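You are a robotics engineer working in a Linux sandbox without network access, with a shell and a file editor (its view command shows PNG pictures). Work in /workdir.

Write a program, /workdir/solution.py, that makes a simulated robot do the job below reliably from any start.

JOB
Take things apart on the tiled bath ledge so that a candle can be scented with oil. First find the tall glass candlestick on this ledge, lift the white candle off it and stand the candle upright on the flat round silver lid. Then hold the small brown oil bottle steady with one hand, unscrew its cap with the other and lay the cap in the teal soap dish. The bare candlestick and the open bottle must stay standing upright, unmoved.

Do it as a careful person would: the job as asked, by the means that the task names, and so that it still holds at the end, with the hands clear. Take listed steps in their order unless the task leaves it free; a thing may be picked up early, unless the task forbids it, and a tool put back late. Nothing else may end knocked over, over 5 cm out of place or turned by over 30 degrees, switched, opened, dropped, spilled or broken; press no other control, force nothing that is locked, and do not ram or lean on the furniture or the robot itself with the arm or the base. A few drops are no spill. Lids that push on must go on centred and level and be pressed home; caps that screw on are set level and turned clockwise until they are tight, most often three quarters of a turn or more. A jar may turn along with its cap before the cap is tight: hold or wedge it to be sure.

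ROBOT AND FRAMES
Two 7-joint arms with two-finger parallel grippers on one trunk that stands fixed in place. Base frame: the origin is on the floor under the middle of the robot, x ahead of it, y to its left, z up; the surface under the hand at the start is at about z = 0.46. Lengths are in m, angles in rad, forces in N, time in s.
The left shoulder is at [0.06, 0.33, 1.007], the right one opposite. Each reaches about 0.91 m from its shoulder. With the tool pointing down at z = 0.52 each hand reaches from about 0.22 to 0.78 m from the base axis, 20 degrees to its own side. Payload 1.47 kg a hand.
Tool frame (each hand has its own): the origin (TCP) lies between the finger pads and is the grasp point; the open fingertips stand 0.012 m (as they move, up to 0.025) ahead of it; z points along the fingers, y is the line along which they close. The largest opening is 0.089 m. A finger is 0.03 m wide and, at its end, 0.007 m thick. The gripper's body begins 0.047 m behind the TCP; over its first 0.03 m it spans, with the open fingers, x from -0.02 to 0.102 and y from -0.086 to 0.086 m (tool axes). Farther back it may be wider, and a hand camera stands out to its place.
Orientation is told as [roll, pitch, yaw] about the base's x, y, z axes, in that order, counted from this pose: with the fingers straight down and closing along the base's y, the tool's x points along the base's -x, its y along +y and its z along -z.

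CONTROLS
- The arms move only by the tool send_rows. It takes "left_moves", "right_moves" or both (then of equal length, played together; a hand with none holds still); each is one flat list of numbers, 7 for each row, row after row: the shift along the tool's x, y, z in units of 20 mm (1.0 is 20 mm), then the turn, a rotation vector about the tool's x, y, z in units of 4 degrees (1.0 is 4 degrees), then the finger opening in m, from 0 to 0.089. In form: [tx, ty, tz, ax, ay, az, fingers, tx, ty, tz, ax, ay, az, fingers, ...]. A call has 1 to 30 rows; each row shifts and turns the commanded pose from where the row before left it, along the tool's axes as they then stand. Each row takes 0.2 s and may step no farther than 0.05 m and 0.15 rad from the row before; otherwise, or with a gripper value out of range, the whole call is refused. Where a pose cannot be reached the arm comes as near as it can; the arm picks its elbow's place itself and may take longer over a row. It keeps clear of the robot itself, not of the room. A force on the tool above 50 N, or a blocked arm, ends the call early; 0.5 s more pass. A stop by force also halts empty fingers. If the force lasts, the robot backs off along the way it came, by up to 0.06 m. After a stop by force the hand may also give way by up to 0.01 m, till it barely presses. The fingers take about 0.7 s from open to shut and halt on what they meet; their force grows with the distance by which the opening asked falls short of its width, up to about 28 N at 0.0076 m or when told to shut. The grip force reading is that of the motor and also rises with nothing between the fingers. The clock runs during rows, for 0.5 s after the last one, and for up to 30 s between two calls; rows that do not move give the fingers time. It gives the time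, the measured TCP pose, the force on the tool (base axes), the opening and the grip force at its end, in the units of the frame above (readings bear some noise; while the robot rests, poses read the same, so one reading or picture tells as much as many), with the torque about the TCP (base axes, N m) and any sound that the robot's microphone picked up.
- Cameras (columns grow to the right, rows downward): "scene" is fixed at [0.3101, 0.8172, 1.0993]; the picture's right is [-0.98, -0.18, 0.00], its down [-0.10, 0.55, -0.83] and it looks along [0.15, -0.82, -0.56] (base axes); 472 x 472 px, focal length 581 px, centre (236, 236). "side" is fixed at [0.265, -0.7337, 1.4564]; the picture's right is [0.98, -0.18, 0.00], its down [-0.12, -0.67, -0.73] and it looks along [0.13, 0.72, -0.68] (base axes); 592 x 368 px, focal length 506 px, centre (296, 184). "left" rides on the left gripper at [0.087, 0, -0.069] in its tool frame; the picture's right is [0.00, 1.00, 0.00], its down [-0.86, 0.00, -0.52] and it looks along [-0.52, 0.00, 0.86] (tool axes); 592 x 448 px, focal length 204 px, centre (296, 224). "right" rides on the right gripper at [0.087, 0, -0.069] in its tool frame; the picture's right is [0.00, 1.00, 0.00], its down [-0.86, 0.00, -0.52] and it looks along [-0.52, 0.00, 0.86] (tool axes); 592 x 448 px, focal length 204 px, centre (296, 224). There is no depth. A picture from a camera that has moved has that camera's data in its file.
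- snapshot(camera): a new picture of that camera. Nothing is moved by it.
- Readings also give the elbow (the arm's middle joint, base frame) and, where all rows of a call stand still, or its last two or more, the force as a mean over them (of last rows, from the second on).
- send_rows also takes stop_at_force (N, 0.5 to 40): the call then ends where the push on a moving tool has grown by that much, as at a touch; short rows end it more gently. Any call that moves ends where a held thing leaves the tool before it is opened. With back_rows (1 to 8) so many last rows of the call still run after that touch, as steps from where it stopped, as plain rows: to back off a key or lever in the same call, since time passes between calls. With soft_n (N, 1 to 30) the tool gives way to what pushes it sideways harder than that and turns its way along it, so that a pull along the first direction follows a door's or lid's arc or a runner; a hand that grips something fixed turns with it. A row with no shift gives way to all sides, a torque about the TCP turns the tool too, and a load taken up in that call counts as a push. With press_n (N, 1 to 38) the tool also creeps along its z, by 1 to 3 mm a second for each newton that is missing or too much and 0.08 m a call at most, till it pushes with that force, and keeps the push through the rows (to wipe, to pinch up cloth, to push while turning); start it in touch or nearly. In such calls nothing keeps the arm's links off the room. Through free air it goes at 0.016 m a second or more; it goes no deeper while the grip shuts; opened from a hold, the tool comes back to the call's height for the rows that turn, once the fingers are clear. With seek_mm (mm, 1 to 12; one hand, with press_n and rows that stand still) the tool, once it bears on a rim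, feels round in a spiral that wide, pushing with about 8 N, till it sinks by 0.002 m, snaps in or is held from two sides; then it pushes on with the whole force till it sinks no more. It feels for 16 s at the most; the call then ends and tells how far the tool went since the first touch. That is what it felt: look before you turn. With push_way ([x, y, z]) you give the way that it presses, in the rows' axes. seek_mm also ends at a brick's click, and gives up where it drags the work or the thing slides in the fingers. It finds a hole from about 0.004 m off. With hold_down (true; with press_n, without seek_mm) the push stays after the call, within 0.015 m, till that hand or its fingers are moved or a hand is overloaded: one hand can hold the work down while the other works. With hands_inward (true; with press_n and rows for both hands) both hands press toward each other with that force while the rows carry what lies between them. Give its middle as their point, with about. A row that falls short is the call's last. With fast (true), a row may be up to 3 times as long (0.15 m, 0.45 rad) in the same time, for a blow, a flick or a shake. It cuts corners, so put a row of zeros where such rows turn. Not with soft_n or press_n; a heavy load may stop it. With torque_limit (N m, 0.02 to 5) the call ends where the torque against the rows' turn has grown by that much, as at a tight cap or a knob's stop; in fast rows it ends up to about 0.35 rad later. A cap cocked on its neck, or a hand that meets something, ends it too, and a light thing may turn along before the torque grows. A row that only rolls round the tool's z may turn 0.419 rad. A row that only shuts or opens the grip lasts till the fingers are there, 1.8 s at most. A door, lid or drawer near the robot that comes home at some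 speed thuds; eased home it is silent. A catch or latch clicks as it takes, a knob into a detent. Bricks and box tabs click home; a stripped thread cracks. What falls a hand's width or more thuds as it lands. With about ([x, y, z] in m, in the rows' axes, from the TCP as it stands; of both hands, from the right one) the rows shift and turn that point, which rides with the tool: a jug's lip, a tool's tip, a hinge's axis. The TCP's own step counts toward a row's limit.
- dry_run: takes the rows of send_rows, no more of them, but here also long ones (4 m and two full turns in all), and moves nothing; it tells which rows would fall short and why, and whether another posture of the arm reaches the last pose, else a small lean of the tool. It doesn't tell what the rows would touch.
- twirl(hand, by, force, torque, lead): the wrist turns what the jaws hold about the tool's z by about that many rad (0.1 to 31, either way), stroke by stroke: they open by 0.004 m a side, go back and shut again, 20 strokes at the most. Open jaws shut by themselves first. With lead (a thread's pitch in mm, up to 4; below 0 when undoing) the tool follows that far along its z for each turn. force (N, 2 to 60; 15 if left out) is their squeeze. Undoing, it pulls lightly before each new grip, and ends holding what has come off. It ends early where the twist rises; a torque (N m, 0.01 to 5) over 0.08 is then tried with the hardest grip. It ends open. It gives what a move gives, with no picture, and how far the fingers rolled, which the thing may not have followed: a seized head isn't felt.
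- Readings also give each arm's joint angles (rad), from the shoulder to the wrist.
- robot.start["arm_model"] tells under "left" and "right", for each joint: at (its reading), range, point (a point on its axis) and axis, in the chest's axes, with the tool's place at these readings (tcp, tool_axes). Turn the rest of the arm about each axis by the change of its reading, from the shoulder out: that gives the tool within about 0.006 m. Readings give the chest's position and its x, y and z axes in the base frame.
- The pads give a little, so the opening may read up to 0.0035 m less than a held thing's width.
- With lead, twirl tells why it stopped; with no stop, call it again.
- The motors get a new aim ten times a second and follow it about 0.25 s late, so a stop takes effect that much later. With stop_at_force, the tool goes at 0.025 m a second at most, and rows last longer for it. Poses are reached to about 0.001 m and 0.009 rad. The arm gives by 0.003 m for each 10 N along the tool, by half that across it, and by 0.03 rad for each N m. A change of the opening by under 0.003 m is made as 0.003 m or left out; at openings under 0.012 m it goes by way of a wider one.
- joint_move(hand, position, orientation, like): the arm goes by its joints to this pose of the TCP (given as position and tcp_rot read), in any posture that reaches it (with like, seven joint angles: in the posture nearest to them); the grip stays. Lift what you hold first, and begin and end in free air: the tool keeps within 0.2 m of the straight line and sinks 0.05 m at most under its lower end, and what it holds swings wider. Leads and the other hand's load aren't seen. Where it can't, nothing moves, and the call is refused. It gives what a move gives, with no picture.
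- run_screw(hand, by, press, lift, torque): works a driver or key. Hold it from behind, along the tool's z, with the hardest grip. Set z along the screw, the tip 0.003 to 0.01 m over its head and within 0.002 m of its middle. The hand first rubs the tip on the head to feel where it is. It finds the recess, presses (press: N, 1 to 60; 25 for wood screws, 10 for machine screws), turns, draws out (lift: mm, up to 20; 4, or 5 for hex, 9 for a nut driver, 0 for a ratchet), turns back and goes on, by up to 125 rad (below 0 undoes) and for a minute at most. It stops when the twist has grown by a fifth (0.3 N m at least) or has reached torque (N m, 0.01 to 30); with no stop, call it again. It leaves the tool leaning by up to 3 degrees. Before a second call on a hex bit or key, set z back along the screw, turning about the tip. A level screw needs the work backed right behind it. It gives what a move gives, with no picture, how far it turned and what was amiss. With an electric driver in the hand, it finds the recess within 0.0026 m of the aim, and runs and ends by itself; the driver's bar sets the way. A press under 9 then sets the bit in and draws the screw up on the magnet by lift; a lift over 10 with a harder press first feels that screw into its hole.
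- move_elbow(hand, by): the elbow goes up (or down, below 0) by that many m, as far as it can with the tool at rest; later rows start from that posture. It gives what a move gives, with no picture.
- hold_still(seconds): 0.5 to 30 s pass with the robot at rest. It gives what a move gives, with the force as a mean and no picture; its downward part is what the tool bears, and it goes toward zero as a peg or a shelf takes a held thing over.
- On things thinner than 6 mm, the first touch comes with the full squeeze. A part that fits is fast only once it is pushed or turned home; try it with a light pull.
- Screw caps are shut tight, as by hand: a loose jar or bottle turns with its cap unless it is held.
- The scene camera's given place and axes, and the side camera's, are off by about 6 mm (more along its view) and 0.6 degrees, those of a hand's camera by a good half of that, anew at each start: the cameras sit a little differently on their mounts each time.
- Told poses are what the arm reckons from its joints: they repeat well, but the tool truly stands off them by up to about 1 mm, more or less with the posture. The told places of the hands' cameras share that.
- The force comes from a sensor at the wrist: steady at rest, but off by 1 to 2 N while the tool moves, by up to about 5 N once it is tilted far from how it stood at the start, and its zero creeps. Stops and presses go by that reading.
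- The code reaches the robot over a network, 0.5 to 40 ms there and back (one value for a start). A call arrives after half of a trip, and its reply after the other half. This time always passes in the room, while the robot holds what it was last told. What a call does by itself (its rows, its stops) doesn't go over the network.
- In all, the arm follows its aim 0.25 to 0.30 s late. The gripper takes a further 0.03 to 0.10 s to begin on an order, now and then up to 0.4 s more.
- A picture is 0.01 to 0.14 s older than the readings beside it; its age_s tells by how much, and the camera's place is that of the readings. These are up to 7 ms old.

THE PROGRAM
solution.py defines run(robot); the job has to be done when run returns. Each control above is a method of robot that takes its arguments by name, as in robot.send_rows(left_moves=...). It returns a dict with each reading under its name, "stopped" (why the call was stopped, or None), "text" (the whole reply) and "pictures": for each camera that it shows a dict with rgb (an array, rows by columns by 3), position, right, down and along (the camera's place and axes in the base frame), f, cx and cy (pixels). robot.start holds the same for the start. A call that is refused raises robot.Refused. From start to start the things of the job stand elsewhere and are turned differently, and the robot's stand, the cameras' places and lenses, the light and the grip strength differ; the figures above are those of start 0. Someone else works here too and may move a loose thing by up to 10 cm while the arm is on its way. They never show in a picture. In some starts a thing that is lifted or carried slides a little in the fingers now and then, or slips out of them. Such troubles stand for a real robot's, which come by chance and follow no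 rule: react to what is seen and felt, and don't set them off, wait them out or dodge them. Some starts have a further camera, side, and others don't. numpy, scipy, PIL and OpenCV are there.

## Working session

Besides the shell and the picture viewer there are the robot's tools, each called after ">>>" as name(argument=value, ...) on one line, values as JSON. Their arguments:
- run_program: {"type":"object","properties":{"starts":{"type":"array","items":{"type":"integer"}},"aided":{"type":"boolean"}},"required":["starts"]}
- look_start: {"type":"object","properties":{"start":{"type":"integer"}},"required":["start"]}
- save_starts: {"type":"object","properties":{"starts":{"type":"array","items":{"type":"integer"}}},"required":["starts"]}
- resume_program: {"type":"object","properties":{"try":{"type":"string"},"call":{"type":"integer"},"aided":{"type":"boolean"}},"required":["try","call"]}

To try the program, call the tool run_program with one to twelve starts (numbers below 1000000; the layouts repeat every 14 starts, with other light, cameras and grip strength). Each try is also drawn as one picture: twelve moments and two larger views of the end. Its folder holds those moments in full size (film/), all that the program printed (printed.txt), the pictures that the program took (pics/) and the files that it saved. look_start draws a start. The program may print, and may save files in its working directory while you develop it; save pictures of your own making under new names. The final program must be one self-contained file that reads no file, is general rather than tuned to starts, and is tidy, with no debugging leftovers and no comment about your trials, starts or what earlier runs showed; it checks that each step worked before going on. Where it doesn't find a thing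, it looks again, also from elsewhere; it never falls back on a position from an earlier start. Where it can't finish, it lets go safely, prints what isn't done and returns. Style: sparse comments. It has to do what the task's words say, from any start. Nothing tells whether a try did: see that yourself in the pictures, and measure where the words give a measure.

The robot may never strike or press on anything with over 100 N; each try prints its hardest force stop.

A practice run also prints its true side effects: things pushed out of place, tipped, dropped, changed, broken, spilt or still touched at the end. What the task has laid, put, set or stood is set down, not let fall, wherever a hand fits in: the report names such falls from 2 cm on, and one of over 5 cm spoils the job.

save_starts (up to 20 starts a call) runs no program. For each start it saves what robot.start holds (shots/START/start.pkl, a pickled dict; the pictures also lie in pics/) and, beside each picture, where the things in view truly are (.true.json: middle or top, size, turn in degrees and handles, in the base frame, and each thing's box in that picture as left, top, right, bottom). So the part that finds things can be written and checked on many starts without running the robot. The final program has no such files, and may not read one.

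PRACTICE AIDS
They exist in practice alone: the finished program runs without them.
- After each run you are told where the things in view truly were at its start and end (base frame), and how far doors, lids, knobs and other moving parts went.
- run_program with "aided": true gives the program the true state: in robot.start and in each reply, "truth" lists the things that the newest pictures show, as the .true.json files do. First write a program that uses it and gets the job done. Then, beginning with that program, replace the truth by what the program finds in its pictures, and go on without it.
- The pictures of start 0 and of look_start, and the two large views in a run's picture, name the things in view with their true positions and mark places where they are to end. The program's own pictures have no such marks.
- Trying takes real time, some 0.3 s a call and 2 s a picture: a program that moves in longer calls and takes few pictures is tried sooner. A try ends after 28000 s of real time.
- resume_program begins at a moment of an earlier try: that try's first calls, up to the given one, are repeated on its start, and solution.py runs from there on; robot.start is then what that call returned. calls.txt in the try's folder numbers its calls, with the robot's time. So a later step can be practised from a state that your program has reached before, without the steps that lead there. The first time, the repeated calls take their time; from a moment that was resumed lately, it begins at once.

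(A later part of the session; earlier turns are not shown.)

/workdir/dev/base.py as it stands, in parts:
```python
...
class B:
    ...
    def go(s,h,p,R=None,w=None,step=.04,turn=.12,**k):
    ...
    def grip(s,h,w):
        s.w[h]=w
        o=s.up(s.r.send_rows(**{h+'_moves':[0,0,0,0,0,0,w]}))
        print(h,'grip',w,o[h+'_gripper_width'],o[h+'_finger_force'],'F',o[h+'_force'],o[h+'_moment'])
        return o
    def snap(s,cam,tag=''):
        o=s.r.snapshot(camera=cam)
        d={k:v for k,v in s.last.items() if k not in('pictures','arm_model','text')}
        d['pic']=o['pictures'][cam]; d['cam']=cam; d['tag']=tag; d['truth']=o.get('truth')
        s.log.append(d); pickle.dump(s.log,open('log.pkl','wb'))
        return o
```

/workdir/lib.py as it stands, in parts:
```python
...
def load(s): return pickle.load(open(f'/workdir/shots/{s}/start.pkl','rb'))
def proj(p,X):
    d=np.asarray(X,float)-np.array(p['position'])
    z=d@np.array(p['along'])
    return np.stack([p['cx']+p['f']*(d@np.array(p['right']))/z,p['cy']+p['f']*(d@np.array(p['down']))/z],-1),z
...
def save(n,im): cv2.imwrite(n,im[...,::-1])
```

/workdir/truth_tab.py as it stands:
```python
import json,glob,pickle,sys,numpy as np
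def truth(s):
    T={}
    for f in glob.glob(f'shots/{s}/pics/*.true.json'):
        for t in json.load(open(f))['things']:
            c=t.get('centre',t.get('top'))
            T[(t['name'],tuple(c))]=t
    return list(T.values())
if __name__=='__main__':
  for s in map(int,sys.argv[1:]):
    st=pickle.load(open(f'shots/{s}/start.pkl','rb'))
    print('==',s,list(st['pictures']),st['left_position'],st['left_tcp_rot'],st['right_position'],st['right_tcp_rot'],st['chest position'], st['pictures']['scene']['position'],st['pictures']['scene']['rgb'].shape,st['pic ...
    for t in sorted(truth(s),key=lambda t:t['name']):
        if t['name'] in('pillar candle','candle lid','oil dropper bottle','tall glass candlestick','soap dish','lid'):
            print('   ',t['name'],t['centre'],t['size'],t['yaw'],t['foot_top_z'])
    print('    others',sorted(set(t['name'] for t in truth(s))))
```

>>> run_program(starts=[0], aided=true)

```text
start 0: the program ran to its end; ended at 22 s after 33 calls; force stops 0; side effects: none; picture: runs/002_start0/film.png
truly, at the start (base frame, m): pillar candle middle [0.533, -0.016, 0.666], turned 20.0 degrees; candle lid middle [0.658, 0.191, 0.466], turned -45.0 degrees; oil dropper bottle middle [0.509, 0.141, 0.5], turned -45.0 degrees; soap on dish top [0.431, 0.24, 0.47], turned -177.0 degrees; tall glass candlestick middle [0.533, -0.016, 0.548], turned 20.0 degrees; silk rose middle [0.689, 0.012, 0.559], turned -45.0 degrees; leaf sprig middle [0.741, 0.048, 0.57], turned -45.0 degrees; silk rose middle [0.763, -0.038, 0.553], turned -45.0 degrees; lid middle [0.509, 0.141, 0.534], turned -45.0 degrees; silk rose middle [0.777, 0.074, 0.56], turned -45.0 degrees; lid middle [0.693, -0.41, 0.848], turned -125.0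 degrees; clay mask jar middle [0.693, -0.41, 0.825], turned -125.0 degrees; soap dish middle [0.431, 0.24, 0.472], turned -177.0 degrees; hand towel middle [0.906, -0.273, 0.986], its own corners [[0.968, -0.194, 0.828], [0.818, -0.327, 0.831], [0.848, -0.354, 0.829], [0.99, -0.212, 0.836]], 9% lying open; silk rose middle [0.81, 0.133, 0.551], turned -45.0 degrees
truly, at the end (base frame, m): pillar candle middle [0.533, -0.016, 0.666], turned 20.0 degrees; candle lid middle [0.658, 0.191, 0.466], turned -45.0 degrees; oil dropper bottle middle [0.509, 0.141, 0.5], turned -45.0 degrees; soap on dish top [0.431, 0.24, 0.47], turned -177.0 degrees; tall glass candlestick middle [0.533, -0.016, 0.548], turned 20.0 degrees; lid middle [0.509, 0.141, 0.534], turned -45.0 degrees; soap dish middle [0.431, 0.24, 0.472], turned -177.0 degrees; silk rose middle [0.689, 0.012, 0.559], turned -45.0 degrees; jar candle middle [0.705, 0.476, 0.499], turned 119.0 degrees; leaf sprig middle [0.741, 0.048, 0.57], turned -45.0 degrees; silk rose middle [0.763, -0.038, 0.553], turned -45.0 degrees; silk rose middle [0.81, 0.133, 0.551], turned -45.0 degrees; silk rose middle [0.777, 0.074, 0.56], turned -45.0 degrees; leaf sprig middle [0.84, 0.157, 0.563], turned -45.0 degrees; silk rose middle [0.861, 0.194, 0.548], turned -45.0 degrees; lid middle [0.693, -0.41, 0.848], turned -125.0 degrees
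_top_z': [0.493, 0.647]}, {'name': 'lid', 'centre': [0.509, 0.141, 0.534], 'size': [0.024, 0.024, 0.018], 'yaw': -45.0, 'tilt': 0, 'foot_top_z': [0.525, 0.543]}, {'name': 'silk rose', 'centre': [0.763, -0.038, 0.553], 'size': [0.109, 0.113, 0.12], 'yaw': -45.0, 'tilt': 0, 'foot_top_z': [0.493, 0.613]}, {'name': 'silk rose', 'centre': [0.777, 0.074, 0.56], 'size': [0.092, 0.06, 0.135], 'yaw': -45.0, 'tilt': 0, 'foot_top_z': [0.493, 0.628]}, {'name': 'lid', 'centre': [0.693, -0.41, 0.848], 'size': [0.072, 0.072, 0.01], 'yaw': -125.0, 'tilt': 0, 'foot_top_z': [0.843, 0.853]}, {'name': 'clay mask jar', 'centre': [0.693, -0.41, 0.825], 'size': [0.064, 0.064, 0.049], 'yaw': -125.0, 'tilt': 0, 'foot_top_z': [0.8, 0.849]}, {'name': 'soap dish', 'centre': [0.431, 0.24, 0.472], 'size': [0.125, 0.09, 0.024], 'yaw': -177.0, 'tilt': 0, 'foot_top_z': [0.46, 0.484]}, {'name': 'hand towel', 'centre': [0.906, -0.273, 0.986], 'corners': [[0.99, -0.212, 0.836], [0.968, -0.186, 0.989], [0.818, -0.327, 0.831], [0.848, -0.36, 1.087]], 'top_z': 1.149, 'own_corners': [[0.968, -0.194, 0.828], [0.818, -0.327, 0.831], [0.848, -0.354, 0.829], [0.99, -0.212, 0.836]], 'lies_open': 0.09}, {'name': 'silk rose', 'centre': [0.81, 0.133, 0.551], 'size': [0.107, 0.085, 0.117], 'yaw': -45.0, 'tilt': 0, 'foot_top_z': [0.493, 0.61]}], 'pictures': {}}
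left go [0.48 0.3  0.7 ] -> [0.4794, 0.2997, 0.6993] q [0.0, 0.433, 0.058, 2.414, -0.091, 0.293, -3.004] F [0.3, -0.2, 0.1] w 0.0887
left grip 0.089 0.0887 0.1 F [0.1, -0.1, 0.1] [0.02, 0.01, 0.01]
left grip 0.06 0.06 0.0 F [0.1, -0.1, 0.2] [0.02, 0.0, 0.0]
left grip 0.034 0.034 0.1 F [0.1, -0.1, 0.0] [0.02, 0.01, 0.0]
left grip 0.024 0.024 0.0 F [0.1, -0.1, 0.2] [0.03, 0.02, 0.0]
left go [0.48 0.3  0.7 ] -> [0.4811, 0.301, 0.7004] q [0.106, 0.431, -0.031, 2.41, 0.049, 0.298, -2.318] F [0.2, -0.1, -0.1] w 0.024
left grip 0.089 0.0887 0.1 F [0.3, -0.2, -0.2] [0.02, 0.04, 0.0]
left grip 0.034 0.0335 0.0 F [0.3, -0.1, -0.1] [0.01, 0.04, 0.0]
left go [0.48 0.3  0.7 ] -> [0.48, 0.3003, 0.7002] q [0.297, 0.442, -0.188, 2.403, 0.272, 0.316, -1.7] F [0.3, 0.0, 0.2] w 0.0335
left grip 0.089 0.0887 0.0 F [0.1, 0.0, 0.0] [0.01, 0.0, 0.02]
left grip 0.034 0.034 0.2 F [0.2, -0.1, -0.1] [0.01, 0.02, 0.01]
left go [0.48 0.3  0.7 ] -> [0.4804, 0.2995, 0.6998] q [0.463, 0.466, -0.328, 2.388, 0.436, 0.344, -1.03] F [0.3, 0.1, -0.2] w 0.034
left grip 0.089 0.0887 0.1 F [0.2, 0.1, -0.1] [-0.01, 0.04, 0.01]
left grip 0.034 0.0345 0.0 F [0.2, 0.0, 0.0] [0.0, 0.03, 0.0]
```

```bash
cd /workdir; ls runs/002_start0 runs/002_start0/pics | head -40; cut -c1-700 runs/002_start0/printed.txt | head -60 | grep -v "^left g"; head -8 runs/002_start0/calls.txt | cut -c1-200
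python3 - <<'E'
from lib import *
L=pickle.load(open('runs/002_start0/log.pkl','rb'))
ims=[]
for d in L[1:]:
    if d['cam']!='scene': continue
    p=d['pic']; uv,z=proj(p,d['left_position'])
    print(uv,z,d['left_gripper_width'])
    u,v=uv.astype(int); im=np.pad(p['rgb'],((300,300),(300,300),(0,0)))
    ims.append(im[v+300-300:v+300+60,u+300-170:u+300+170])
while len(ims)%5: ims.append(ims[0]*0)
save('o.png',np.vstack([np.hstack(ims[i:i+5]) for i in range(0,len(ims),5)]))
E
```

```text
runs/002_start0:
calls.txt
film
film.png
log.pkl
pics
printed.txt
solution.py

runs/002_start0/pics:
000_left.json
000_left.png
000_right.json
000_right.png
000_scene.json
000_scene.png
000_side.json
000_side.png
002_scene.json
002_scene.png
008_scene.json
008_scene.png
009_left.json
009_left.png
011_scene.json
011_scene.png
012_left.json
012_left.png
014_scene.json
014_scene.png
015_left.json
015_left.png
017_scene.json
017_scene.png
018_left.json
018_left.png
021_scene.json
021_scene.png
023_scene.json
023_scene.png
clock: 1.4
left_position: [0.4, 0.25, 0.8806]
left_tcp_rot: [-0.002, -0.002, -0.002]
left_force: [0.1, 0.2, -0.2]
left_moment: [-0.03, 0.02, -0.01]
left_gripper_width: 0.0887
left_finger_force: 0.1
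left_joint angles: [0.778, -0.328, -0.548, 2.594, -0.225, 0.841, -2.737]
left_elbow: [0.0419, 0.3859, 1.299]
right_position: [0.5377, -0.036, 0.8923]
right_tcp_rot: [0.0, -0.002, 0.0]
right_force: [-0.4, 0.3, -0.2]
right_moment: [-0.05, -0.05, 0.0]
right_gripper_width: 0.0887
right_finger_force: 0.1
right_joint angles: [0.082, 0.424, 0.543, 1.77, -0.253, 1.016, -2.423]
right_elbow: [0.2191, -0.29, 1.256]
left joints allow a turn about the tool's z of: [0.873, -6.109]
chest position: [-0.0002, -0.0, 1.007]
chest axes: [[1.0, -0.0001, 0.0001], [0.0001, 1.0, 0.0], [-0.0001, 0.0, 1.0]]
{'stopped': <class 'NoneType'>, 'text': <class 'str'>, 'clock': <class 'float'>, 'left_position': <class 'list'>, 'left_tcp_rot': <class 'list'>, 'left_force': <class 'list'>, 'left_moment': <class 'list'>, 'left_gripper_width': <class 'float'>, 'left_finger_force': <class 'float'>, 'left_joint angles': <class 'list'>, 'left_elbow': <class 'list'>, 'right_position': <class 'list'>, 'right_tcp_rot': <class 'list'>, 'right_force': <class 'list'>, 'right_moment': <class 'list'>, 'right_gripper_width': <class 'float'>, 'right_finger_force': <class 'float'>, 'right_joint angles': <class 'list'>, 'right_elbow': <class 'list'>, "left joints allow a turn about the tool's z of": <class 'list'>, 'ches
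taken ['stopped', 'text', 'taken', 'truth', 'pictures']
{'stopped': None, 'text': 'left hand would fall short: row 1 (row 1: joint 7 at its end (1 is at the shoulder); short by 0.43 m and 0.0 rad; no clear posture reaches the last pose from here)', 'left hand would fall short': 'row 1 (row 1: joint 7 at its end (1 is at the shoulder); short by 0.43 m and 0.0 rad; no clear posture reaches the last pose from here)', 'truth': [{'name': 'pillar candle', 'centre': [0.533, -0.016, 0.666], 'size': [0.055, 0.055, 0.062], 'yaw': 20.0, 'tilt': 0, 'foot_top_z': [0.635, 0.697]}, {'name': 'candle lid', 'centre': [0.658, 0.191, 0.466], 'size': [0.1, 0.1, 0.012], 'yaw': -45.0, 'tilt': 0, 'foot_top_z': [0.46, 0.472]}, {'name': 'oil dropper bottle', 'centre': [0.
{'stopped': None, 'text': 'every row is in reach', 'every row is in reach': '', 'truth': [{'name': 'pillar candle', 'centre': [0.533, -0.016, 0.666], 'size': [0.055, 0.055, 0.062], 'yaw': 20.0, 'tilt': 0, 'foot_top_z': [0.635, 0.697]}, {'name': 'candle lid', 'centre': [0.658, 0.191, 0.466], 'size': [0.1, 0.1, 0.012], 'yaw': -45.0, 'tilt': 0, 'foot_top_z': [0.46, 0.472]}, {'name': 'oil dropper bottle', 'centre': [0.509, 0.141, 0.5], 'size': [0.032, 0.032, 0.08], 'yaw': -45.0, 'tilt': 0, 'foot_top_z': [0.46, 0.54]}, {'name': 'soap on dish', 'top': [0.431, 0.24, 0.47], 'size': [0.091, 0.056], 'yaw': -177.0}, {'name': 'tall glass candlestick', 'centre': [0.533, -0.016, 0.548], 'size': [0.086, 0.
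{'stopped': None, 'text': 'left hand would fall short: row 1 (row 1: the arm would meet the other arm; short by 0.064 m and 0.0 rad; no clear posture reaches the last pose from here; it does with the tool turned by [-0.524, 0.0, 0.0] rad about the base axes)', 'left hand would fall short': 'row 1 (row 1: the arm would meet the other arm; short by 0.064 m and 0.0 rad; no clear posture reaches the last pose from here; it does with the tool turned by [-0.524, 0.0, 0.0] rad about the base axes)', 'truth': [{'name': 'pillar candle', 'centre': [0.533, -0.016, 0.666], 'size': [0.055, 0.055, 0.062], 'yaw': 20.0, 'tilt': 0, 'foot_top_z': [0.635, 0.697]}, {'name': 'candle lid', 'centre': [0.658, 0.191
1 1.4 s send_rows
2 1.4 s snapshot
3 1.4 s dry_run
4 1.5 s dry_run
5 1.5 s dry_run
6 3.6 s send_rows
7 4.4 s send_rows
8 4.4 s snapshot
[170.10426678 261.42591394] 0.67043474 0.0887
[170.10426678 261.42591394] 0.67043474 0.06
[170.10426678 261.42591394] 0.67043474 0.034
[170.10426678 261.42591394] 0.67043474 0.024
[168.41832269 261.10248596] 0.6694434499999999 0.0887
[168.41832269 261.10248596] 0.6694434499999999 0.0335
[169.74986658 261.13330264] 0.66989756 0.0887
[169.74986658 261.13330264] 0.66989756 0.034
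[170.29848227 261.11127941] 0.6707720100000001 0.0887
[170.21469096 261.10223613] 0.67078653 0.0345
```

View /workdir/o.png

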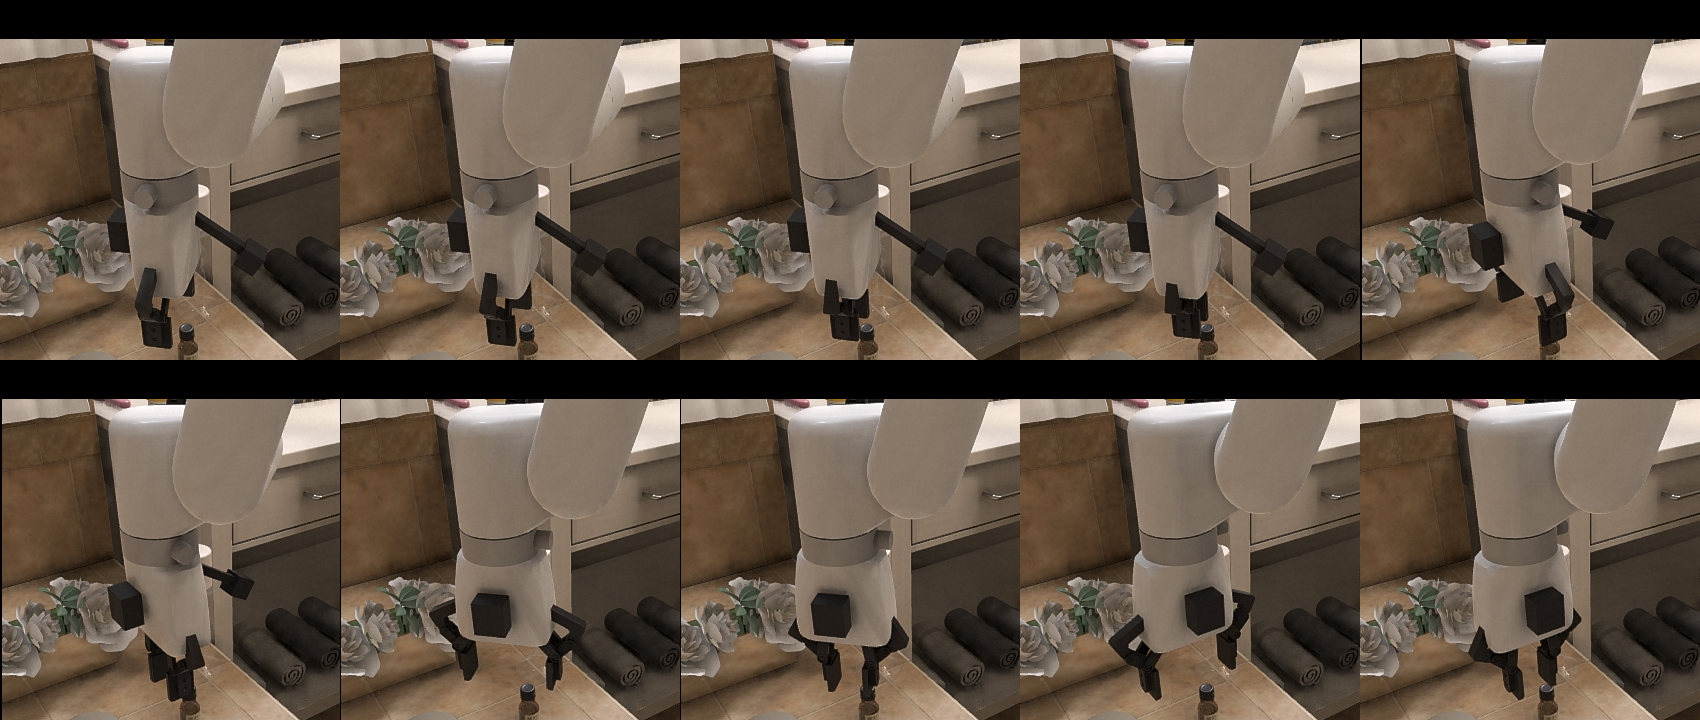

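```bash
cd /workdir; cat > dev/p2.py <<'E'
def run(robot):
    b=B(robot)
    c=robot.start['pictures']['scene']
    P=np.array(c['position'])+.55*np.array(c['along'])+.09*np.array(c['down'])
    z=np.array(c['down']); x=np.array(c['right']); x=x-z*(x@z); x/=np.linalg.norm(x); z=z/np.linalg.norm(z)
    R=np.stack([x,np.cross(z,x),z],1)
    b.go('left',P,R)
    for w in (.089,.034):
        b.grip('left',w); b.snap('scene','side')
    b.go('left',P,R@Rot.from_rotvec([0,0,-np.pi/2]).as_matrix())
    for w in (.089,.07,.046,.034,.024):
        b.grip('left',w); b.snap('scene','front')
E
cat dev/base.py dev/p2.py > solution.py
```

```text
(no output)
```

>>> run_program(starts=[0])

```text
start 0: the program ran to its end; ended at 13 s after 16 calls; force stops 0; side effects: none; picture: runs/003_start0/film.png
truly, at the start (base frame, m): pillar candle middle [0.533, -0.016, 0.666], turned 20.0 degrees; candle lid middle [0.658, 0.191, 0.466], turned -45.0 degrees; oil dropper bottle middle [0.509, 0.141, 0.5], turned -45.0 degrees; soap on dish top [0.431, 0.24, 0.47], turned -177.0 degrees; tall glass candlestick middle [0.533, -0.016, 0.548], turned 20.0 degrees; silk rose middle [0.689, 0.012, 0.559], turned -45.0 degrees; leaf sprig middle [0.741, 0.048, 0.57], turned -45.0 degrees; silk rose middle [0.763, -0.038, 0.553], turned -45.0 degrees; lid middle [0.509, 0.141, 0.534], turned -45.0 degrees; silk rose middle [0.777, 0.074, 0.56], turned -45.0 degrees; lid middle [0.693, -0.41, 0.848], turned -125.0 degrees; clay mask jar middle [0.693, -0.41, 0.825], turned -125.0 degrees; soap dish middle [0.431, 0.24, 0.472], turned -177.0 degrees; hand towel middle [0.906, -0.273, 0.986], its own corners [[0.968, -0.194, 0.828], [0.818, -0.327, 0.831],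 [0.848, -0.354, 0.829], [0.99, -0.212, 0.836]], 9% lying open; silk rose middle [0.81, 0.133, 0.551], turned -45.0 degrees
truly, at the end (base frame, m): pillar candle middle [0.533, -0.016, 0.666], turned 20.0 degrees; candle lid middle [0.658, 0.191, 0.466], turned -45.0 degrees; oil dropper bottle middle [0.509, 0.141, 0.5], turned -45.0 degrees; soap on dish top [0.431, 0.24, 0.47], turned -177.0 degrees; tall glass candlestick middle [0.533, -0.016, 0.548], turned 20.0 degrees; soap dish middle [0.431, 0.24, 0.472], turned -177.0 degrees; silk rose middle [0.689, 0.012, 0.559], turned -45.0 degrees; lid middle [0.509, 0.141, 0.534], turned -45.0 degrees; leaf sprig middle [0.741, 0.048, 0.57], turned -45.0 degrees; silk rose middle [0.763, -0.038, 0.553], turned -45.0 degrees; jar candle middle [0.705, 0.476, 0.499], turned 119.0 degrees; silk rose middle [0.777, 0.074, 0.56], turned -45.0 degrees; lid middle [0.693, -0.41, 0.848], turned -125.0 degrees; clay mask jar middle [0.693, -0.41, 0.825], turned -125.0 degrees; hand towel middle [0.906, -0.273, 0.986], its own corners [[0.968, -0.194, 0.828], [0.818, -0.327, 0.831], [0.848, -0.354, 0.829], [0.99, -0.212, 0.836]], 9% lying open; silk rose middle [0.81, 0.133, 0.551], turned -45.0 degrees
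left go [0.381 0.418 0.717] -> [0.381, 0.4188, 0.7171] q [0.48, 0.342, -0.475, 2.587, -0.895, 0.562, -2.107] F [-0.4, -0.8, -0.1] w 0.0887
left grip 0.089 0.0887 0.0 F [0.0, -0.1, 0.1] [-0.04, -0.04, 0.03]
left grip 0.034 0.034 0.1 F [0.1, -0.1, 0.0] [-0.03, -0.03, 0.03]
left go [0.381 0.418 0.717] -> [0.3806, 0.4182, 0.7171] q [0.737, 0.396, -0.712, 2.608, -0.74, 0.483, -0.634] F [0.0, -0.1, -0.2] w 0.034
left grip 0.089 0.0885 0.1 F [-0.3, -0.1, -0.1] [-0.03, -0.06, 0.0]
left grip 0.07 0.0705 0.1 F [-0.2, -0.1, -0.1] [-0.03, -0.06, 0.0]
left grip 0.046 0.0455 0.1 F [-0.3, 0.0, -0.1] [-0.04, -0.06, 0.01]
left grip 0.034 0.0335 0.1 F [-0.3, -0.1, -0.1] [-0.02, -0.07, -0.01]
left grip 0.024 0.0235 0.0 F [-0.2, 0.0, 0.0] [-0.05, -0.06, 0.0]
```

```bash
cd /workdir; cat >> lib.py <<'E'
R0=np.diag([-1.,1.,-1.])
def rotof(rpy): return Rot.from_euler('xyz',rpy).as_matrix()@R0
def rpyof(R): return Rot.from_matrix(R@R0).as_euler('xyz')
E
python3 - <<'E'
from lib import *
L=pickle.load(open('runs/003_start0/log.pkl','rb'))
ims=[];r=.0005
for i in (1,2,3,5):
    d=L[i];p=d['pic'];R=rotof(d['left_tcp_rot']);P=np.array(d['left_position'])
    ax=R[:,0] if d['tag']=='side' else R[:,1]
    a=np.arange(-.11,.12,r); b=np.arange(-.31,.05,r)
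    X=P+a[None,:,None]*ax+b[:,None,None]*R[:,2]
    uv,_=proj(p,X)
    im=cv2.remap(p['rgb'],(uv[...,0]-.5).astype('f4'),(uv[...,1]-.5).astype('f4'),cv2.INTER_CUBIC)
    im=(255*(im/255.)**.7).astype('u1')
    for t in np.arange(-.1,.12,.02):
        c=int(round((t+.11)/r)); im[::3,c]=(0,0,255); cv2.putText(im,f'{t*100:.0f}',(c+1,12),0,.4,(255,255,0))
    for t in np.arange(-.3,.05,.02):
        c=int(round((t+.31)/r)); im[c,::3]=(0,0,255); cv2.putText(im,f'{t*100:.0f}',(1,c-1),0,.4,(255,255,0))
    ims.append(im)
save('o.png',np.hstack(ims))
E
```

```text
(no output)
```

View /workdir/o.png

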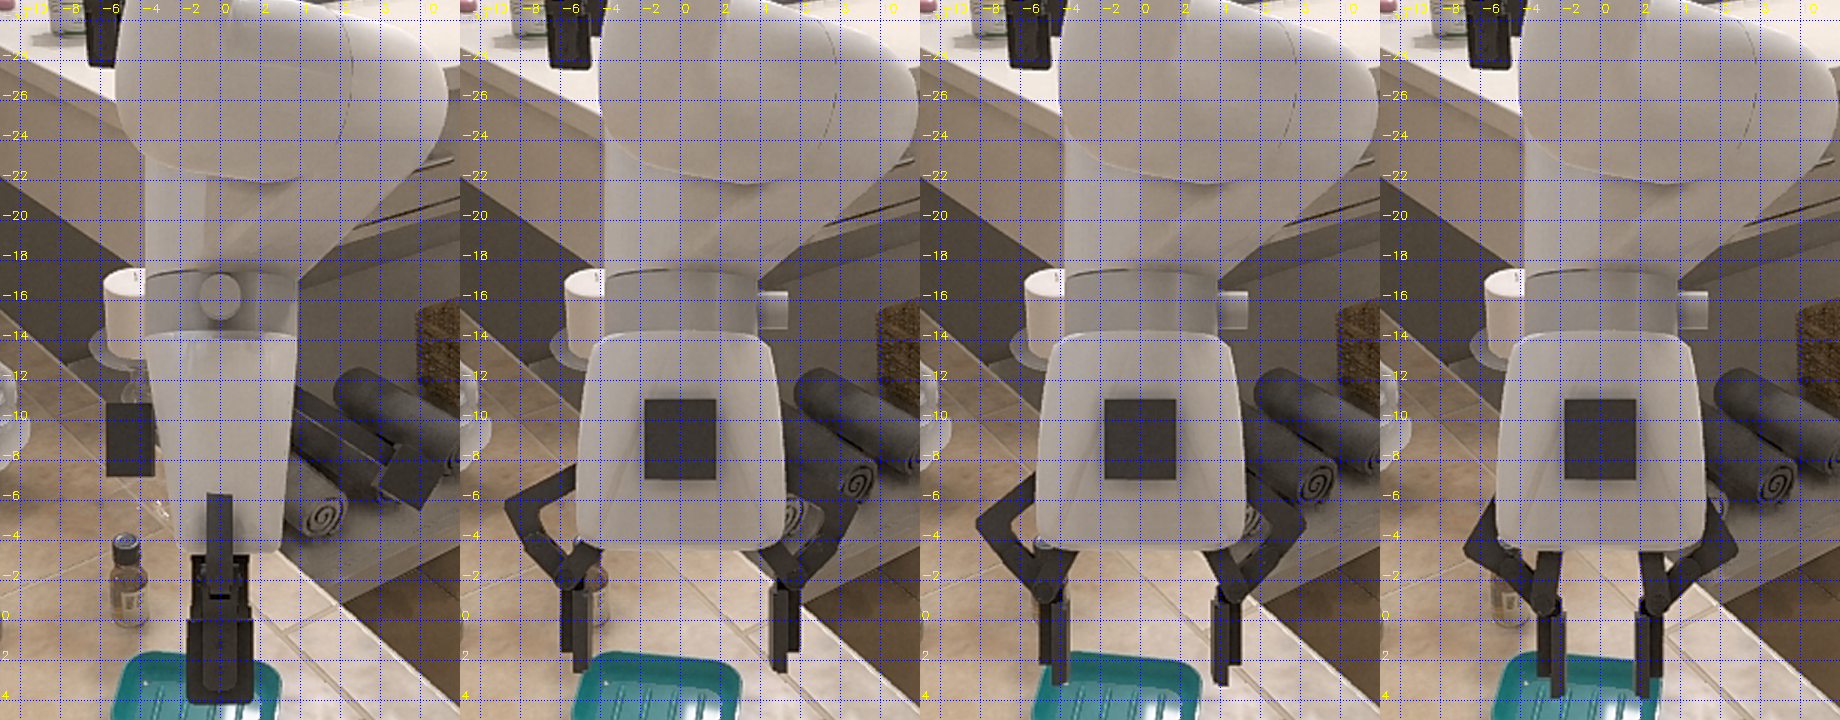

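```bash
cd /workdir; cat > kin.py <<'E'
from lib import *
from truth_tab import truth
def aim(az,dip):
    az,dip=np.radians([az,dip])
    z=np.array([np.cos(az)*np.cos(dip),np.sin(az)*np.cos(dip),-np.sin(dip)])
    x=np.array([np.cos(az)*np.sin(dip),np.sin(az)*np.sin(dip),np.cos(dip)])
    return np.stack([x,np.cross(z,x),z],1)
def rod(a,t):
    K=np.array([[0,-a[2],a[1]],[a[2],0,-a[0]],[-a[1],a[0],0]])
    return np.eye(3)+np.sin(t)*K+(1-np.cos(t))*K@K
class Arm:
    def __init__(s,st,h):
        m=st['arm_model'][h]; c=np.array(st['chest position'])
        s.q0=np.array(m['at']); s.ax=np.array(m['axis']); s.ax/=np.linalg.norm(s.ax,axis=1)[:,None]
        s.pt=np.array(m['point'])+c; s.tcp=np.array(m['tcp'])+c; s.R=np.array(m['tool_axes']).T; s.lim=np.array(m['range'])
    def fk(s,q):
        R=np.eye(3);t=np.zeros(3);A=[];P=[]
        for i in range(7):
            A.append(R@s.ax[i]);P.append(R@s.pt[i]+t)
            Ri=rod(s.ax[i],q[i]-s.q0[i]); t=t+R@(s.pt[i]-Ri@s.pt[i]); R=R@Ri
        return R@s.tcp+t,R@s.R,np.array(A),np.array(P)
    def ik(s,p,R,q,n=60):
        q=np.array(q,float)
        for _ in range(n):
            p1,R1,A,P=s.fk(q)
            e=np.r_[p-p1,.3*Rot.from_matrix(R@R1.T).as_rotvec()]
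            if np.linalg.norm(e)<2e-4: return q
            J=np.vstack([np.cross(A,p1-P).T,.3*A.T])
            dq=J.T@np.linalg.solve(J@J.T+2e-4*np.eye(6),e)
            q=np.clip(q+dq*min(1,.4/np.abs(dq).max()),s.lim[:,0]+.03,s.lim[:,1]-.03)
        return None
def reach(sh,p,R):
    d=p-.247*R[:,2]-sh; a=d@R[:,2]; return np.hypot(a,np.sqrt(max(d@d-a*a,0))-.076)
def things(s):
    T=truth(s); g=lambda n:[np.array(t.get('centre',t.get('top'))) for t in T if t['name']==n]
    return dict(candle=[c for c in g('pillar candle') if c[2]<.7][0],lid=g('candle lid')[0],bottle=g('oil dropper bottle')[0],dish=g('soap on dish')[0],dyaw=[t['yaw'] for t in T if t['name']=='soap on dish'][0])
c45=np.sqrt(.5)
def room(P,lid):
    d=np.asarray(P)[...,:2]-lid[:2]; return np.stack([c45*(d[...,0]-d[...,1]),c45*(d[...,0]+d[...,1])],-1)
def vanity(P,lid):
    r=room(P,lid); d=np.stack([.106-r[...,0],r[...,1]+.305,P[...,2]-.8],-1)
    return np.linalg.norm(np.maximum(d,0),axis=-1)+np.minimum(d.max(-1),0)
def box(x0,x1,y0,y1,z0,z1,st=.01):
    g=lambda a,b:np.linspace(a,b,max(2,int(np.ceil((b-a)/st))+1))
    return np.stack(np.meshgrid(g(x0,x1),g(y0,y1),g(z0,z1)),-1).reshape(-1,3)
def hand(w):
    tip=np.interp(w,[0,.034,.07,.089],[.025,.025,.019,.012]); k=np.interp(w,[0,.034,.07,.089],[.055,.069,.082,.087]); kz=np.interp(w,[0,.034,.07,.089],[-.044,-.048,-.06,-.07])
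    f=np.vstack([box(-.016,.016,w/2,w/2+.015,tip-.055,tip),box(-.008,.008,w/2+.01,k,kz-.01,kz+.012),box(-.008,.008,w/2+.01,(k+w/2+.02)/2,kz,kz+.025)])
    return np.vstack([f,f*[1,-1,1],box(-.022,.03,-.052,.052,-.09,-.047),box(-.035,.037,-.048,.048,-.155,-.09),box(-.056,-.033,-.018,.018,-.12,-.083),box(.076,.108,-.014,.014,-.102,-.066),box(.03,.08,-.008,.008,-.125,-.085),box(-.04,.04,-.04,.053,-.29,-.155,.02)])
E
python3 - <<'E'
from kin import *
H=hand(.078)
shL=np.array([.06,.33,1.007])
for s in range(14):
    t=things(s); print('==',s,t['candle'][:2],t['lid'][:2])
    for dip in (20,30,40,50,60):
        best=[]
        for az in range(-110,0,5):
            R=aim(az,dip); p=t['candle']+[0,0,.008]-.004*R[:,2]
            r=max(reach(shL,p,R),reach(shL,p+[0,0,.03],R)); cl=vanity(H@R.T+p,t['lid']).min()
            if r<.64: best.append((round(cl,3),az,round(r,3)))
        l=min((round(reach(shL,t['lid']+[0,0,.045]-.004*aim(az,dip)[:,2],aim(az,dip)),3),az) for az in range(-60,30,5))
        print('  dip',dip,'best',[tuple(map(float,b)) for b in sorted(best)[-2:]],'lid',float(l[0]),l[1])
E
```

```text
== 0 [ 0.533 -0.016] [0.658 0.191]
  dip 20 best [(0.075, -105.0, 0.525), (0.078, -100.0, 0.507)] lid 0.527 -15
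  dip 30 best [(0.074, -105.0, 0.51), (0.077, -100.0, 0.494)] lid 0.527 -30
  dip 40 best [(0.069, -100.0, 0.485), (0.069, -95.0, 0.471)] lid 0.527 -35
  dip 50 best [(0.047, -95.0, 0.47), (0.047, -65.0, 0.423)] lid 0.527 -35
  dip 60 best [(0.04, -55.0, 0.428), (0.042, -60.0, 0.431)] lid 0.528 -20
== 1 [ 0.604 -0.116] [0.693 0.156]
  dip 20 best [(0.015, -105.0, 0.615), (0.019, -110.0, 0.633)] lid 0.561 -25
  dip 30 best [(0.013, -105.0, 0.604), (0.017, -110.0, 0.621)] lid 0.561 -35
  dip 40 best [(0.012, -105.0, 0.598), (0.016, -110.0, 0.613)] lid 0.561 -40
  dip 50 best [(0.01, -110.0, 0.608), (0.01, -105.0, 0.596)] lid 0.561 -35
  dip 60 best [(-0.004, -85.0, 0.566), (-0.002, -90.0, 0.573)] lid 0.563 -25
== 2 [ 0.648 -0.153] [0.693 0.156]
  dip 20 best [(0.005, -90.0, 0.618), (0.007, -95.0, 0.632)] lid 0.561 -25
  dip 30 best [(0.003, -90.0, 0.613), (0.006, -95.0, 0.626)] lid 0.561 -35
  dip 40 best [(0.005, -95.0, 0.625), (0.008, -100.0, 0.638)] lid 0.561 -40
  dip 50 best [(0.005, -95.0, 0.628), (0.007, -100.0, 0.639)] lid 0.561 -35
  dip 60 best [(0.001, -85.0, 0.622), (0.002, -90.0, 0.629)] lid 0.563 -25
== 3 [ 0.518 -0.035] [0.693 0.156]
  dip 20 best [(0.094, -75.0, 0.431), (0.096, -70.0, 0.423)] lid 0.561 -25
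  dip 30 best [(0.092, -75.0, 0.425), (0.095, -70.0, 0.418)] lid 0.561 -35
  dip 40 best [(0.089, -65.0, 0.415), (0.09, -70.0, 0.419)] lid 0.561 -40
  dip 50 best [(0.067, -65.0, 0.42), (0.068, -70.0, 0.425)] lid 0.561 -35
  dip 60 best [(0.058, -25.0, 0.426), (0.059, -30.0, 0.424)] lid 0.563 -25
== 4 [ 0.661 -0.155] [0.693 0.156]
  dip 20 best [(0.01, -85.0, 0.616), (0.012, -90.0, 0.629)] lid 0.561 -25
  dip 30 best [(0.011, -90.0, 0.625), (0.014, -95.0, 0.638)] lid 0.561 -35
  dip 40 best [(0.01, -90.0, 0.625), (0.013, -95.0, 0.637)] lid 0.561 -40
  dip 50 best [(0.008, -85.0, 0.621), (0.01, -90.0, 0.63)] lid 0.561 -35
  dip 60 best [(0.006, -80.0, 0.627), (0.008, -85.0, 0.633)] lid 0.563 -25
== 5 [0.619 0.048] [0.693 0.156]
  dip 20 best [(0.178, -105.0, 0.594), (0.182, -110.0, 0.613)] lid 0.561 -25
  dip 30 best [(0.177, -105.0, 0.577), (0.18, -110.0, 0.595)] lid 0.561 -35
  dip 40 best [(0.176, -105.0, 0.564), (0.179, -110.0, 0.58)] lid 0.561 -40
  dip 50 best [(0.156, -105.0, 0.555), (0.157, -110.0, 0.568)] lid 0.561 -35
  dip 60 best [(0.143, -70.0, 0.488), (0.144, -65.0, 0.482)] lid 0.563 -25
== 6 [ 0.69  -0.198] [0.728 0.12 ]
  dip 20 best [(-0.003, -70.0, 0.632), (-0.002, -75.0, 0.639)] lid 0.596 -30
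  dip 30 best [(-0.004, -70.0, 0.632), (-0.003, -75.0, 0.638)] lid 0.596 -40
  dip 40 best [(-0.013, -65.0, 0.631), (-0.007, -70.0, 0.636)] lid 0.596 -40
  dip 50 best [(-0.024, -55.0, 0.635), (-0.02, -60.0, 0.638)] lid 0.596 -35
  dip 60 best [] lid 0.599 -20
== 7 [ 0.597 -0.068] [0.693 0.156]
  dip 20 best [(0.061, -105.0, 0.594), (0.064, -110.0, 0.612)] lid 0.561 -25
  dip 30 best [(0.059, -105.0, 0.582), (0.063, -110.0, 0.599)] lid 0.561 -35
  dip 40 best [(0.058, -105.0, 0.574), (0.062, -110.0, 0.589)] lid 0.561 -40
  dip 50 best [(0.042, -90.0, 0.536), (0.043, -85.0, 0.526)] lid 0.561 -35
  dip 60 best [(0.034, -80.0, 0.529), (0.034, -75.0, 0.523)] lid 0.563 -25
== 8 [ 0.702 -0.041] [0.693 0.227]
  dip 20 best [(0.07, -85.0, 0.613), (0.072, -90.0, 0.629)] lid 0.549 -20
  dip 30 best [(0.071, -90.0, 0.621), (0.073, -95.0, 0.637)] lid 0.549 -30
  dip 40 best [(0.07, -90.0, 0.618), (0.072, -95.0, 0.632)] lid 0.549 -35
  dip 50 best [(0.07, -90.0, 0.619), (0.072, -95.0, 0.631)] lid 0.548 -25
  dip 60 best [(0.068, -85.0, 0.617), (0.07, -90.0, 0.625)] lid 0.55 -15
== 9 [ 0.737 -0.076] [0.728 0.191]
  dip 20 best [(0.067, -70.0, 0.616), (0.069, -80.0, 0.639)] lid 0.581 -20
  dip 30 best [(0.067, -75.0, 0.624), (0.068, -80.0, 0.635)] lid 0.581 -30
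  dip 40 best [(0.066, -75.0, 0.626), (0.067, -80.0, 0.636)] lid 0.581 -35
  dip 50 best [(0.059, -70.0, 0.626), (0.065, -75.0, 0.634)] lid 0.581 -25
  dip 60 best [(0.047, -60.0, 0.63), (0.051, -65.0, 0.635)] lid 0.584 -15
== 10 [ 0.515 -0.029] [0.658 0.191]
  dip 20 best [(0.064, -85.0, 0.449), (0.065, -90.0, 0.463)] lid 0.527 -15
  dip 30 best [(0.063, -85.0, 0.44), (0.064, -90.0, 0.453)] lid 0.527 -30
  dip 40 best [(0.055, -90.0, 0.448), (0.055, -85.0, 0.437)] lid 0.527 -35
  dip 50 best [(0.033, -55.0, 0.409), (0.035, -50.0, 0.408)] lid 0.527 -35
  dip 60 best [(0.029, -50.0, 0.419), (0.032, -45.0, 0.418)] lid 0.528 -20
== 11 [ 0.555 -0.054] [0.728 0.12 ]
  dip 20 best [(0.108, -70.0, 0.459), (0.111, -75.0, 0.467)] lid 0.596 -30
  dip 30 best [(0.106, -70.0, 0.455), (0.109, -75.0, 0.462)] lid 0.596 -40
  dip 40 best [(0.105, -75.0, 0.463), (0.105, -70.0, 0.457)] lid 0.596 -40
  dip 50 best [(0.083, -75.0, 0.469), (0.083, -70.0, 0.463)] lid 0.596 -35
  dip 60 best [(0.072, -35.0, 0.462), (0.073, -30.0, 0.462)] lid 0.599 -20
== 12 [ 0.701 -0.133] [0.764 0.156]
  dip 20 best [(0.001, -75.0, 0.617), (0.002, -80.0, 0.628)] lid 0.616 -25
  dip 30 best [(0.001, -80.0, 0.625), (0.003, -85.0, 0.637)] lid 0.616 -35
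  dip 40 best [(0.001, -80.0, 0.628), (0.002, -85.0, 0.638)] lid 0.616 -35
  dip 50 best [(-0.001, -70.0, 0.621), (0.0, -80.0, 0.635)] lid 0.616 -25
  dip 60 best [(-0.007, -65.0, 0.632), (-0.003, -70.0, 0.636)] lid 0.621 -20
== 13 [ 0.515 -0.008] [0.658 0.191]
  dip 20 best [(0.082, -85.0, 0.443), (0.083, -90.0, 0.457)] lid 0.527 -15
  dip 30 best [(0.08, -85.0, 0.433), (0.082, -90.0, 0.446)] lid 0.527 -30
  dip 40 best [(0.076, -90.0, 0.441), (0.076, -85.0, 0.429)] lid 0.527 -35
  dip 50 best [(0.054, -90.0, 0.441), (0.054, -85.0, 0.431)] lid 0.527 -35
  dip 60 best [(0.045, -50.0, 0.408), (0.047, -45.0, 0.407)] lid 0.528 -20
```

```bash
cd /workdir; cat > e1.py <<'E'
from kin import *
rng=np.random.default_rng(0)
for s in (0,8,12,11):
    st=load(s); t=things(s); A=Arm(st,'right'); print('==',s,t['bottle'])
    for dip in (5,15):
      for az in (10,25,40):
        R=aim(az,dip); p=np.r_[t['bottle'][:2],.495]-.008*R[:,2]
        sols=[]
        for k in range(40):
            q=A.ik(p,R,rng.uniform(A.lim[:,0],A.lim[:,1]))
            if q is not None and q[1]>0 and q[3]<2.75:
                _,_,_,P=A.fk(q); sols.append((q,P))
        print(' dip',dip,'az',az,'reach %.3f'%reach(A.pt[0],p,R),len(sols))
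        sols.sort(key=lambda s:-s[1][3][2])
        seen=set()
        for q,P in sols:
            k=(q[5]>0,q[4]>0)
            if k in seen: continue
            seen.add(k); print('     q',np.round(q,2),'elbow',np.round(P[3],2),'wrist',np.round(P[4],2))
E
python3 e1.py
```

```text
== 0 [0.509 0.141 0.5  ]
 dip 5 az 10 reach 0.613 5
     q [ 1.1   1.8  -0.01  1.   -2.16  1.29  2.87] elbow [ 0.18 -0.09  0.89] wrist [0.27 0.08 0.59]
 dip 5 az 25 reach 0.590 8
     q [ 0.62  1.79  0.4   1.26 -3.02  1.45  2.74] elbow [ 0.27 -0.15  0.9 ] wrist [0.3  0.01 0.59]
     q [0.44 1.88 0.58 1.26 3.02 1.45 2.59] elbow [ 0.29 -0.19  0.88] wrist [ 0.3  -0.    0.58]
 dip 5 az 40 reach 0.579 5
     q [ 1.05  1.7  -0.17  1.32 -2.78  1.31 -3.02] elbow [ 0.21 -0.09  0.92] wrist [ 0.31 -0.01  0.59]
     q [0.59 1.72 0.26 1.34 3.02 1.37 2.9 ] elbow [ 0.29 -0.16  0.91] wrist [ 0.33 -0.03  0.59]
 dip 15 az 10 reach 0.592 4
     q [ 1.52  1.82 -0.67  1.13 -1.46  0.66  2.97] elbow [ 0.11 -0.06  0.9 ] wrist [0.29 0.09 0.63]
 dip 15 az 25 reach 0.572 7
     q [ 0.49  1.7   0.5   1.38 -3.02  1.29  2.63] elbow [ 0.3  -0.17  0.92] wrist [0.32 0.01 0.62]
     q [0.29 1.84 0.7  1.38 3.02 1.29 2.43] elbow [ 0.31 -0.22  0.89] wrist [ 0.32 -0.    0.62]
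 dip 15 az 40 reach 0.565 7
     q [0.5  1.62 0.34 1.43 3.02 1.16 2.8 ] elbow [ 0.31 -0.18  0.94] wrist [ 0.35 -0.02  0.63]
     q [ 1.41  1.72 -0.55  1.37 -2.53  0.93 -2.7 ] elbow [ 0.13 -0.05  0.92] wrist [0.31 0.02 0.63]
== 8 [0.544 0.177 0.5  ]
 dip 5 az 10 reach 0.648 0
 dip 5 az 25 reach 0.625 1
     q [0.54 1.98 0.65 0.94 3.02 1.26 2.57] elbow [ 0.26 -0.17  0.85] wrist [0.34 0.03 0.58]
 dip 5 az 40 reach 0.615 6
     q [0.63 1.81 0.29 1.05 3.02 1.18 2.89] elbow [ 0.27 -0.16  0.89] wrist [0.37 0.   0.59]
     q [ 1.07  1.81 -0.27  1.03 -2.7   1.11 -3.02] elbow [ 0.2  -0.1   0.89] wrist [0.35 0.02 0.59]
 dip 15 az 10 reach 0.630 1
     q [ 0.81  1.84  0.39  0.85 -2.5   1.16  2.56] elbow [ 0.23 -0.12  0.88] wrist [0.33 0.1  0.62]
 dip 15 az 25 reach 0.610 7
     q [ 0.54  1.8   0.55  1.09 -3.02  1.12  2.57] elbow [ 0.28 -0.16  0.9 ] wrist [0.35 0.04 0.62]
     q [0.38 1.93 0.79 1.09 3.02 1.12 2.39] elbow [ 0.29 -0.2   0.87] wrist [0.36 0.03 0.61]
 dip 15 az 40 reach 0.604 5
     q [0.54 1.71 0.38 1.15 3.02 0.98 2.78] elbow [ 0.29 -0.17  0.92] wrist [0.39 0.01 0.63]
     q [ 1.5   2.01 -0.96  1.03 -2.23  0.59 -2.56] elbow [ 0.12 -0.08  0.86] wrist [0.34 0.06 0.62]
== 12 [0.615 0.106 0.5  ]
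 dip 5 az 10 reach 0.637 0
 dip 5 az 25 reach 0.622 5
     q [ 0.59  1.83  0.24  0.98 -3.02  1.19  2.87] elbow [ 0.28 -0.17  0.88] wrist [ 0.4  -0.02  0.59]
     q [0.43 1.89 0.47 0.98 3.02 1.19 2.73] elbow [ 0.29 -0.2   0.87] wrist [ 0.4  -0.03  0.59]
 dip 5 az 40 reach 0.618 3
     q [0.5  1.81 0.21 1.01 2.89 1.13 3.02] elbow [ 0.29 -0.19  0.89] wrist [ 0.43 -0.06  0.59]
     q [ 0.82  1.81 -0.22  1.02 -2.98  1.14 -2.98] elbow [ 0.25 -0.14  0.89] wrist [ 0.42 -0.04  0.59]
 dip 15 az 10 reach 0.621 3
     q [ 0.78  1.75  0.1   0.94 -2.42  1.01  2.76] elbow [ 0.26 -0.13  0.9 ] wrist [0.4  0.04 0.63]
 dip 15 az 25 reach 0.609 5
     q [0.27 1.83 0.64 1.1  2.99 1.01 2.54] elbow [ 0.31 -0.23  0.89] wrist [ 0.42 -0.03  0.62]
     q [ 1.22  1.87 -0.72  1.   -2.2   0.64 -2.87] elbow [ 0.18 -0.09  0.88] wrist [0.4  0.03 0.63]
 dip 15 az 40 reach 0.607 8
     q [0.51 1.68 0.18 1.12 2.96 0.93 3.02] elbow [ 0.3  -0.18  0.92] wrist [ 0.45 -0.05  0.63]
     q [ 0.83  1.68 -0.23  1.12 -3.02  0.95 -2.95] elbow [ 0.26 -0.13  0.92] wrist [ 0.43 -0.03  0.63]
== 11 [0.58  0.071 0.5  ]
 dip 5 az 10 reach 0.602 8
     q [ 0.58  1.81  0.38  1.16 -2.82  1.44  2.74] elbow [ 0.28 -0.17  0.89] wrist [ 0.34 -0.    0.59]
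     q [0.29 1.97 0.71 1.16 3.02 1.48 2.49] elbow [ 0.29 -0.23  0.86] wrist [ 0.34 -0.02  0.58]
 dip 5 az 25 reach 0.586 4
     q [ 0.7   1.7   0.08  1.28 -2.88  1.35  3.02] elbow [ 0.27 -0.14  0.92] wrist [ 0.36 -0.04  0.59]
     q [0.14 1.91 0.64 1.27 2.74 1.31 2.55] elbow [ 0.31 -0.26  0.87] wrist [ 0.37 -0.07  0.58]
 dip 5 az 40 reach 0.583 8
     q [0.48 1.7  0.15 1.31 2.91 1.32 3.02] elbow [ 0.31 -0.19  0.92] wrist [ 0.4  -0.09  0.59]
     q [ 1.06  1.78 -0.41  1.3  -2.75  1.27 -2.79] elbow [ 0.21 -0.1   0.9 ] wrist [ 0.37 -0.07  0.59]
 dip 15 az 10 reach 0.583 6
     q [ 0.79  1.62  0.08  1.26 -2.46  1.15  2.9 ] elbow [ 0.26 -0.12  0.94] wrist [0.36 0.01 0.63]
     q [0.13 1.94 0.83 1.31 3.02 1.35 2.33] elbow [ 0.31 -0.26  0.87] wrist [ 0.36 -0.02  0.61]
 dip 15 az 25 reach 0.572 4
     q [ 0.49  1.61  0.27  1.39 -3.02  1.18  2.85] elbow [ 0.31 -0.18  0.95] wrist [ 0.38 -0.05  0.63]
     q [0.23 1.71 0.52 1.39 3.02 1.18 2.61] elbow [ 0.33 -0.24  0.92] wrist [ 0.39 -0.06  0.62]
 dip 15 az 40 reach 0.569 4
     q [0.46 1.58 0.17 1.4  2.94 1.11 3.  ] elbow [ 0.32 -0.19  0.95] wrist [ 0.41 -0.08  0.63]
     q [ 0.87  1.59 -0.22  1.4  -3.02  1.12 -2.93] elbow [ 0.26 -0.11  0.95] wrist [ 0.4  -0.06  0.63]
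```

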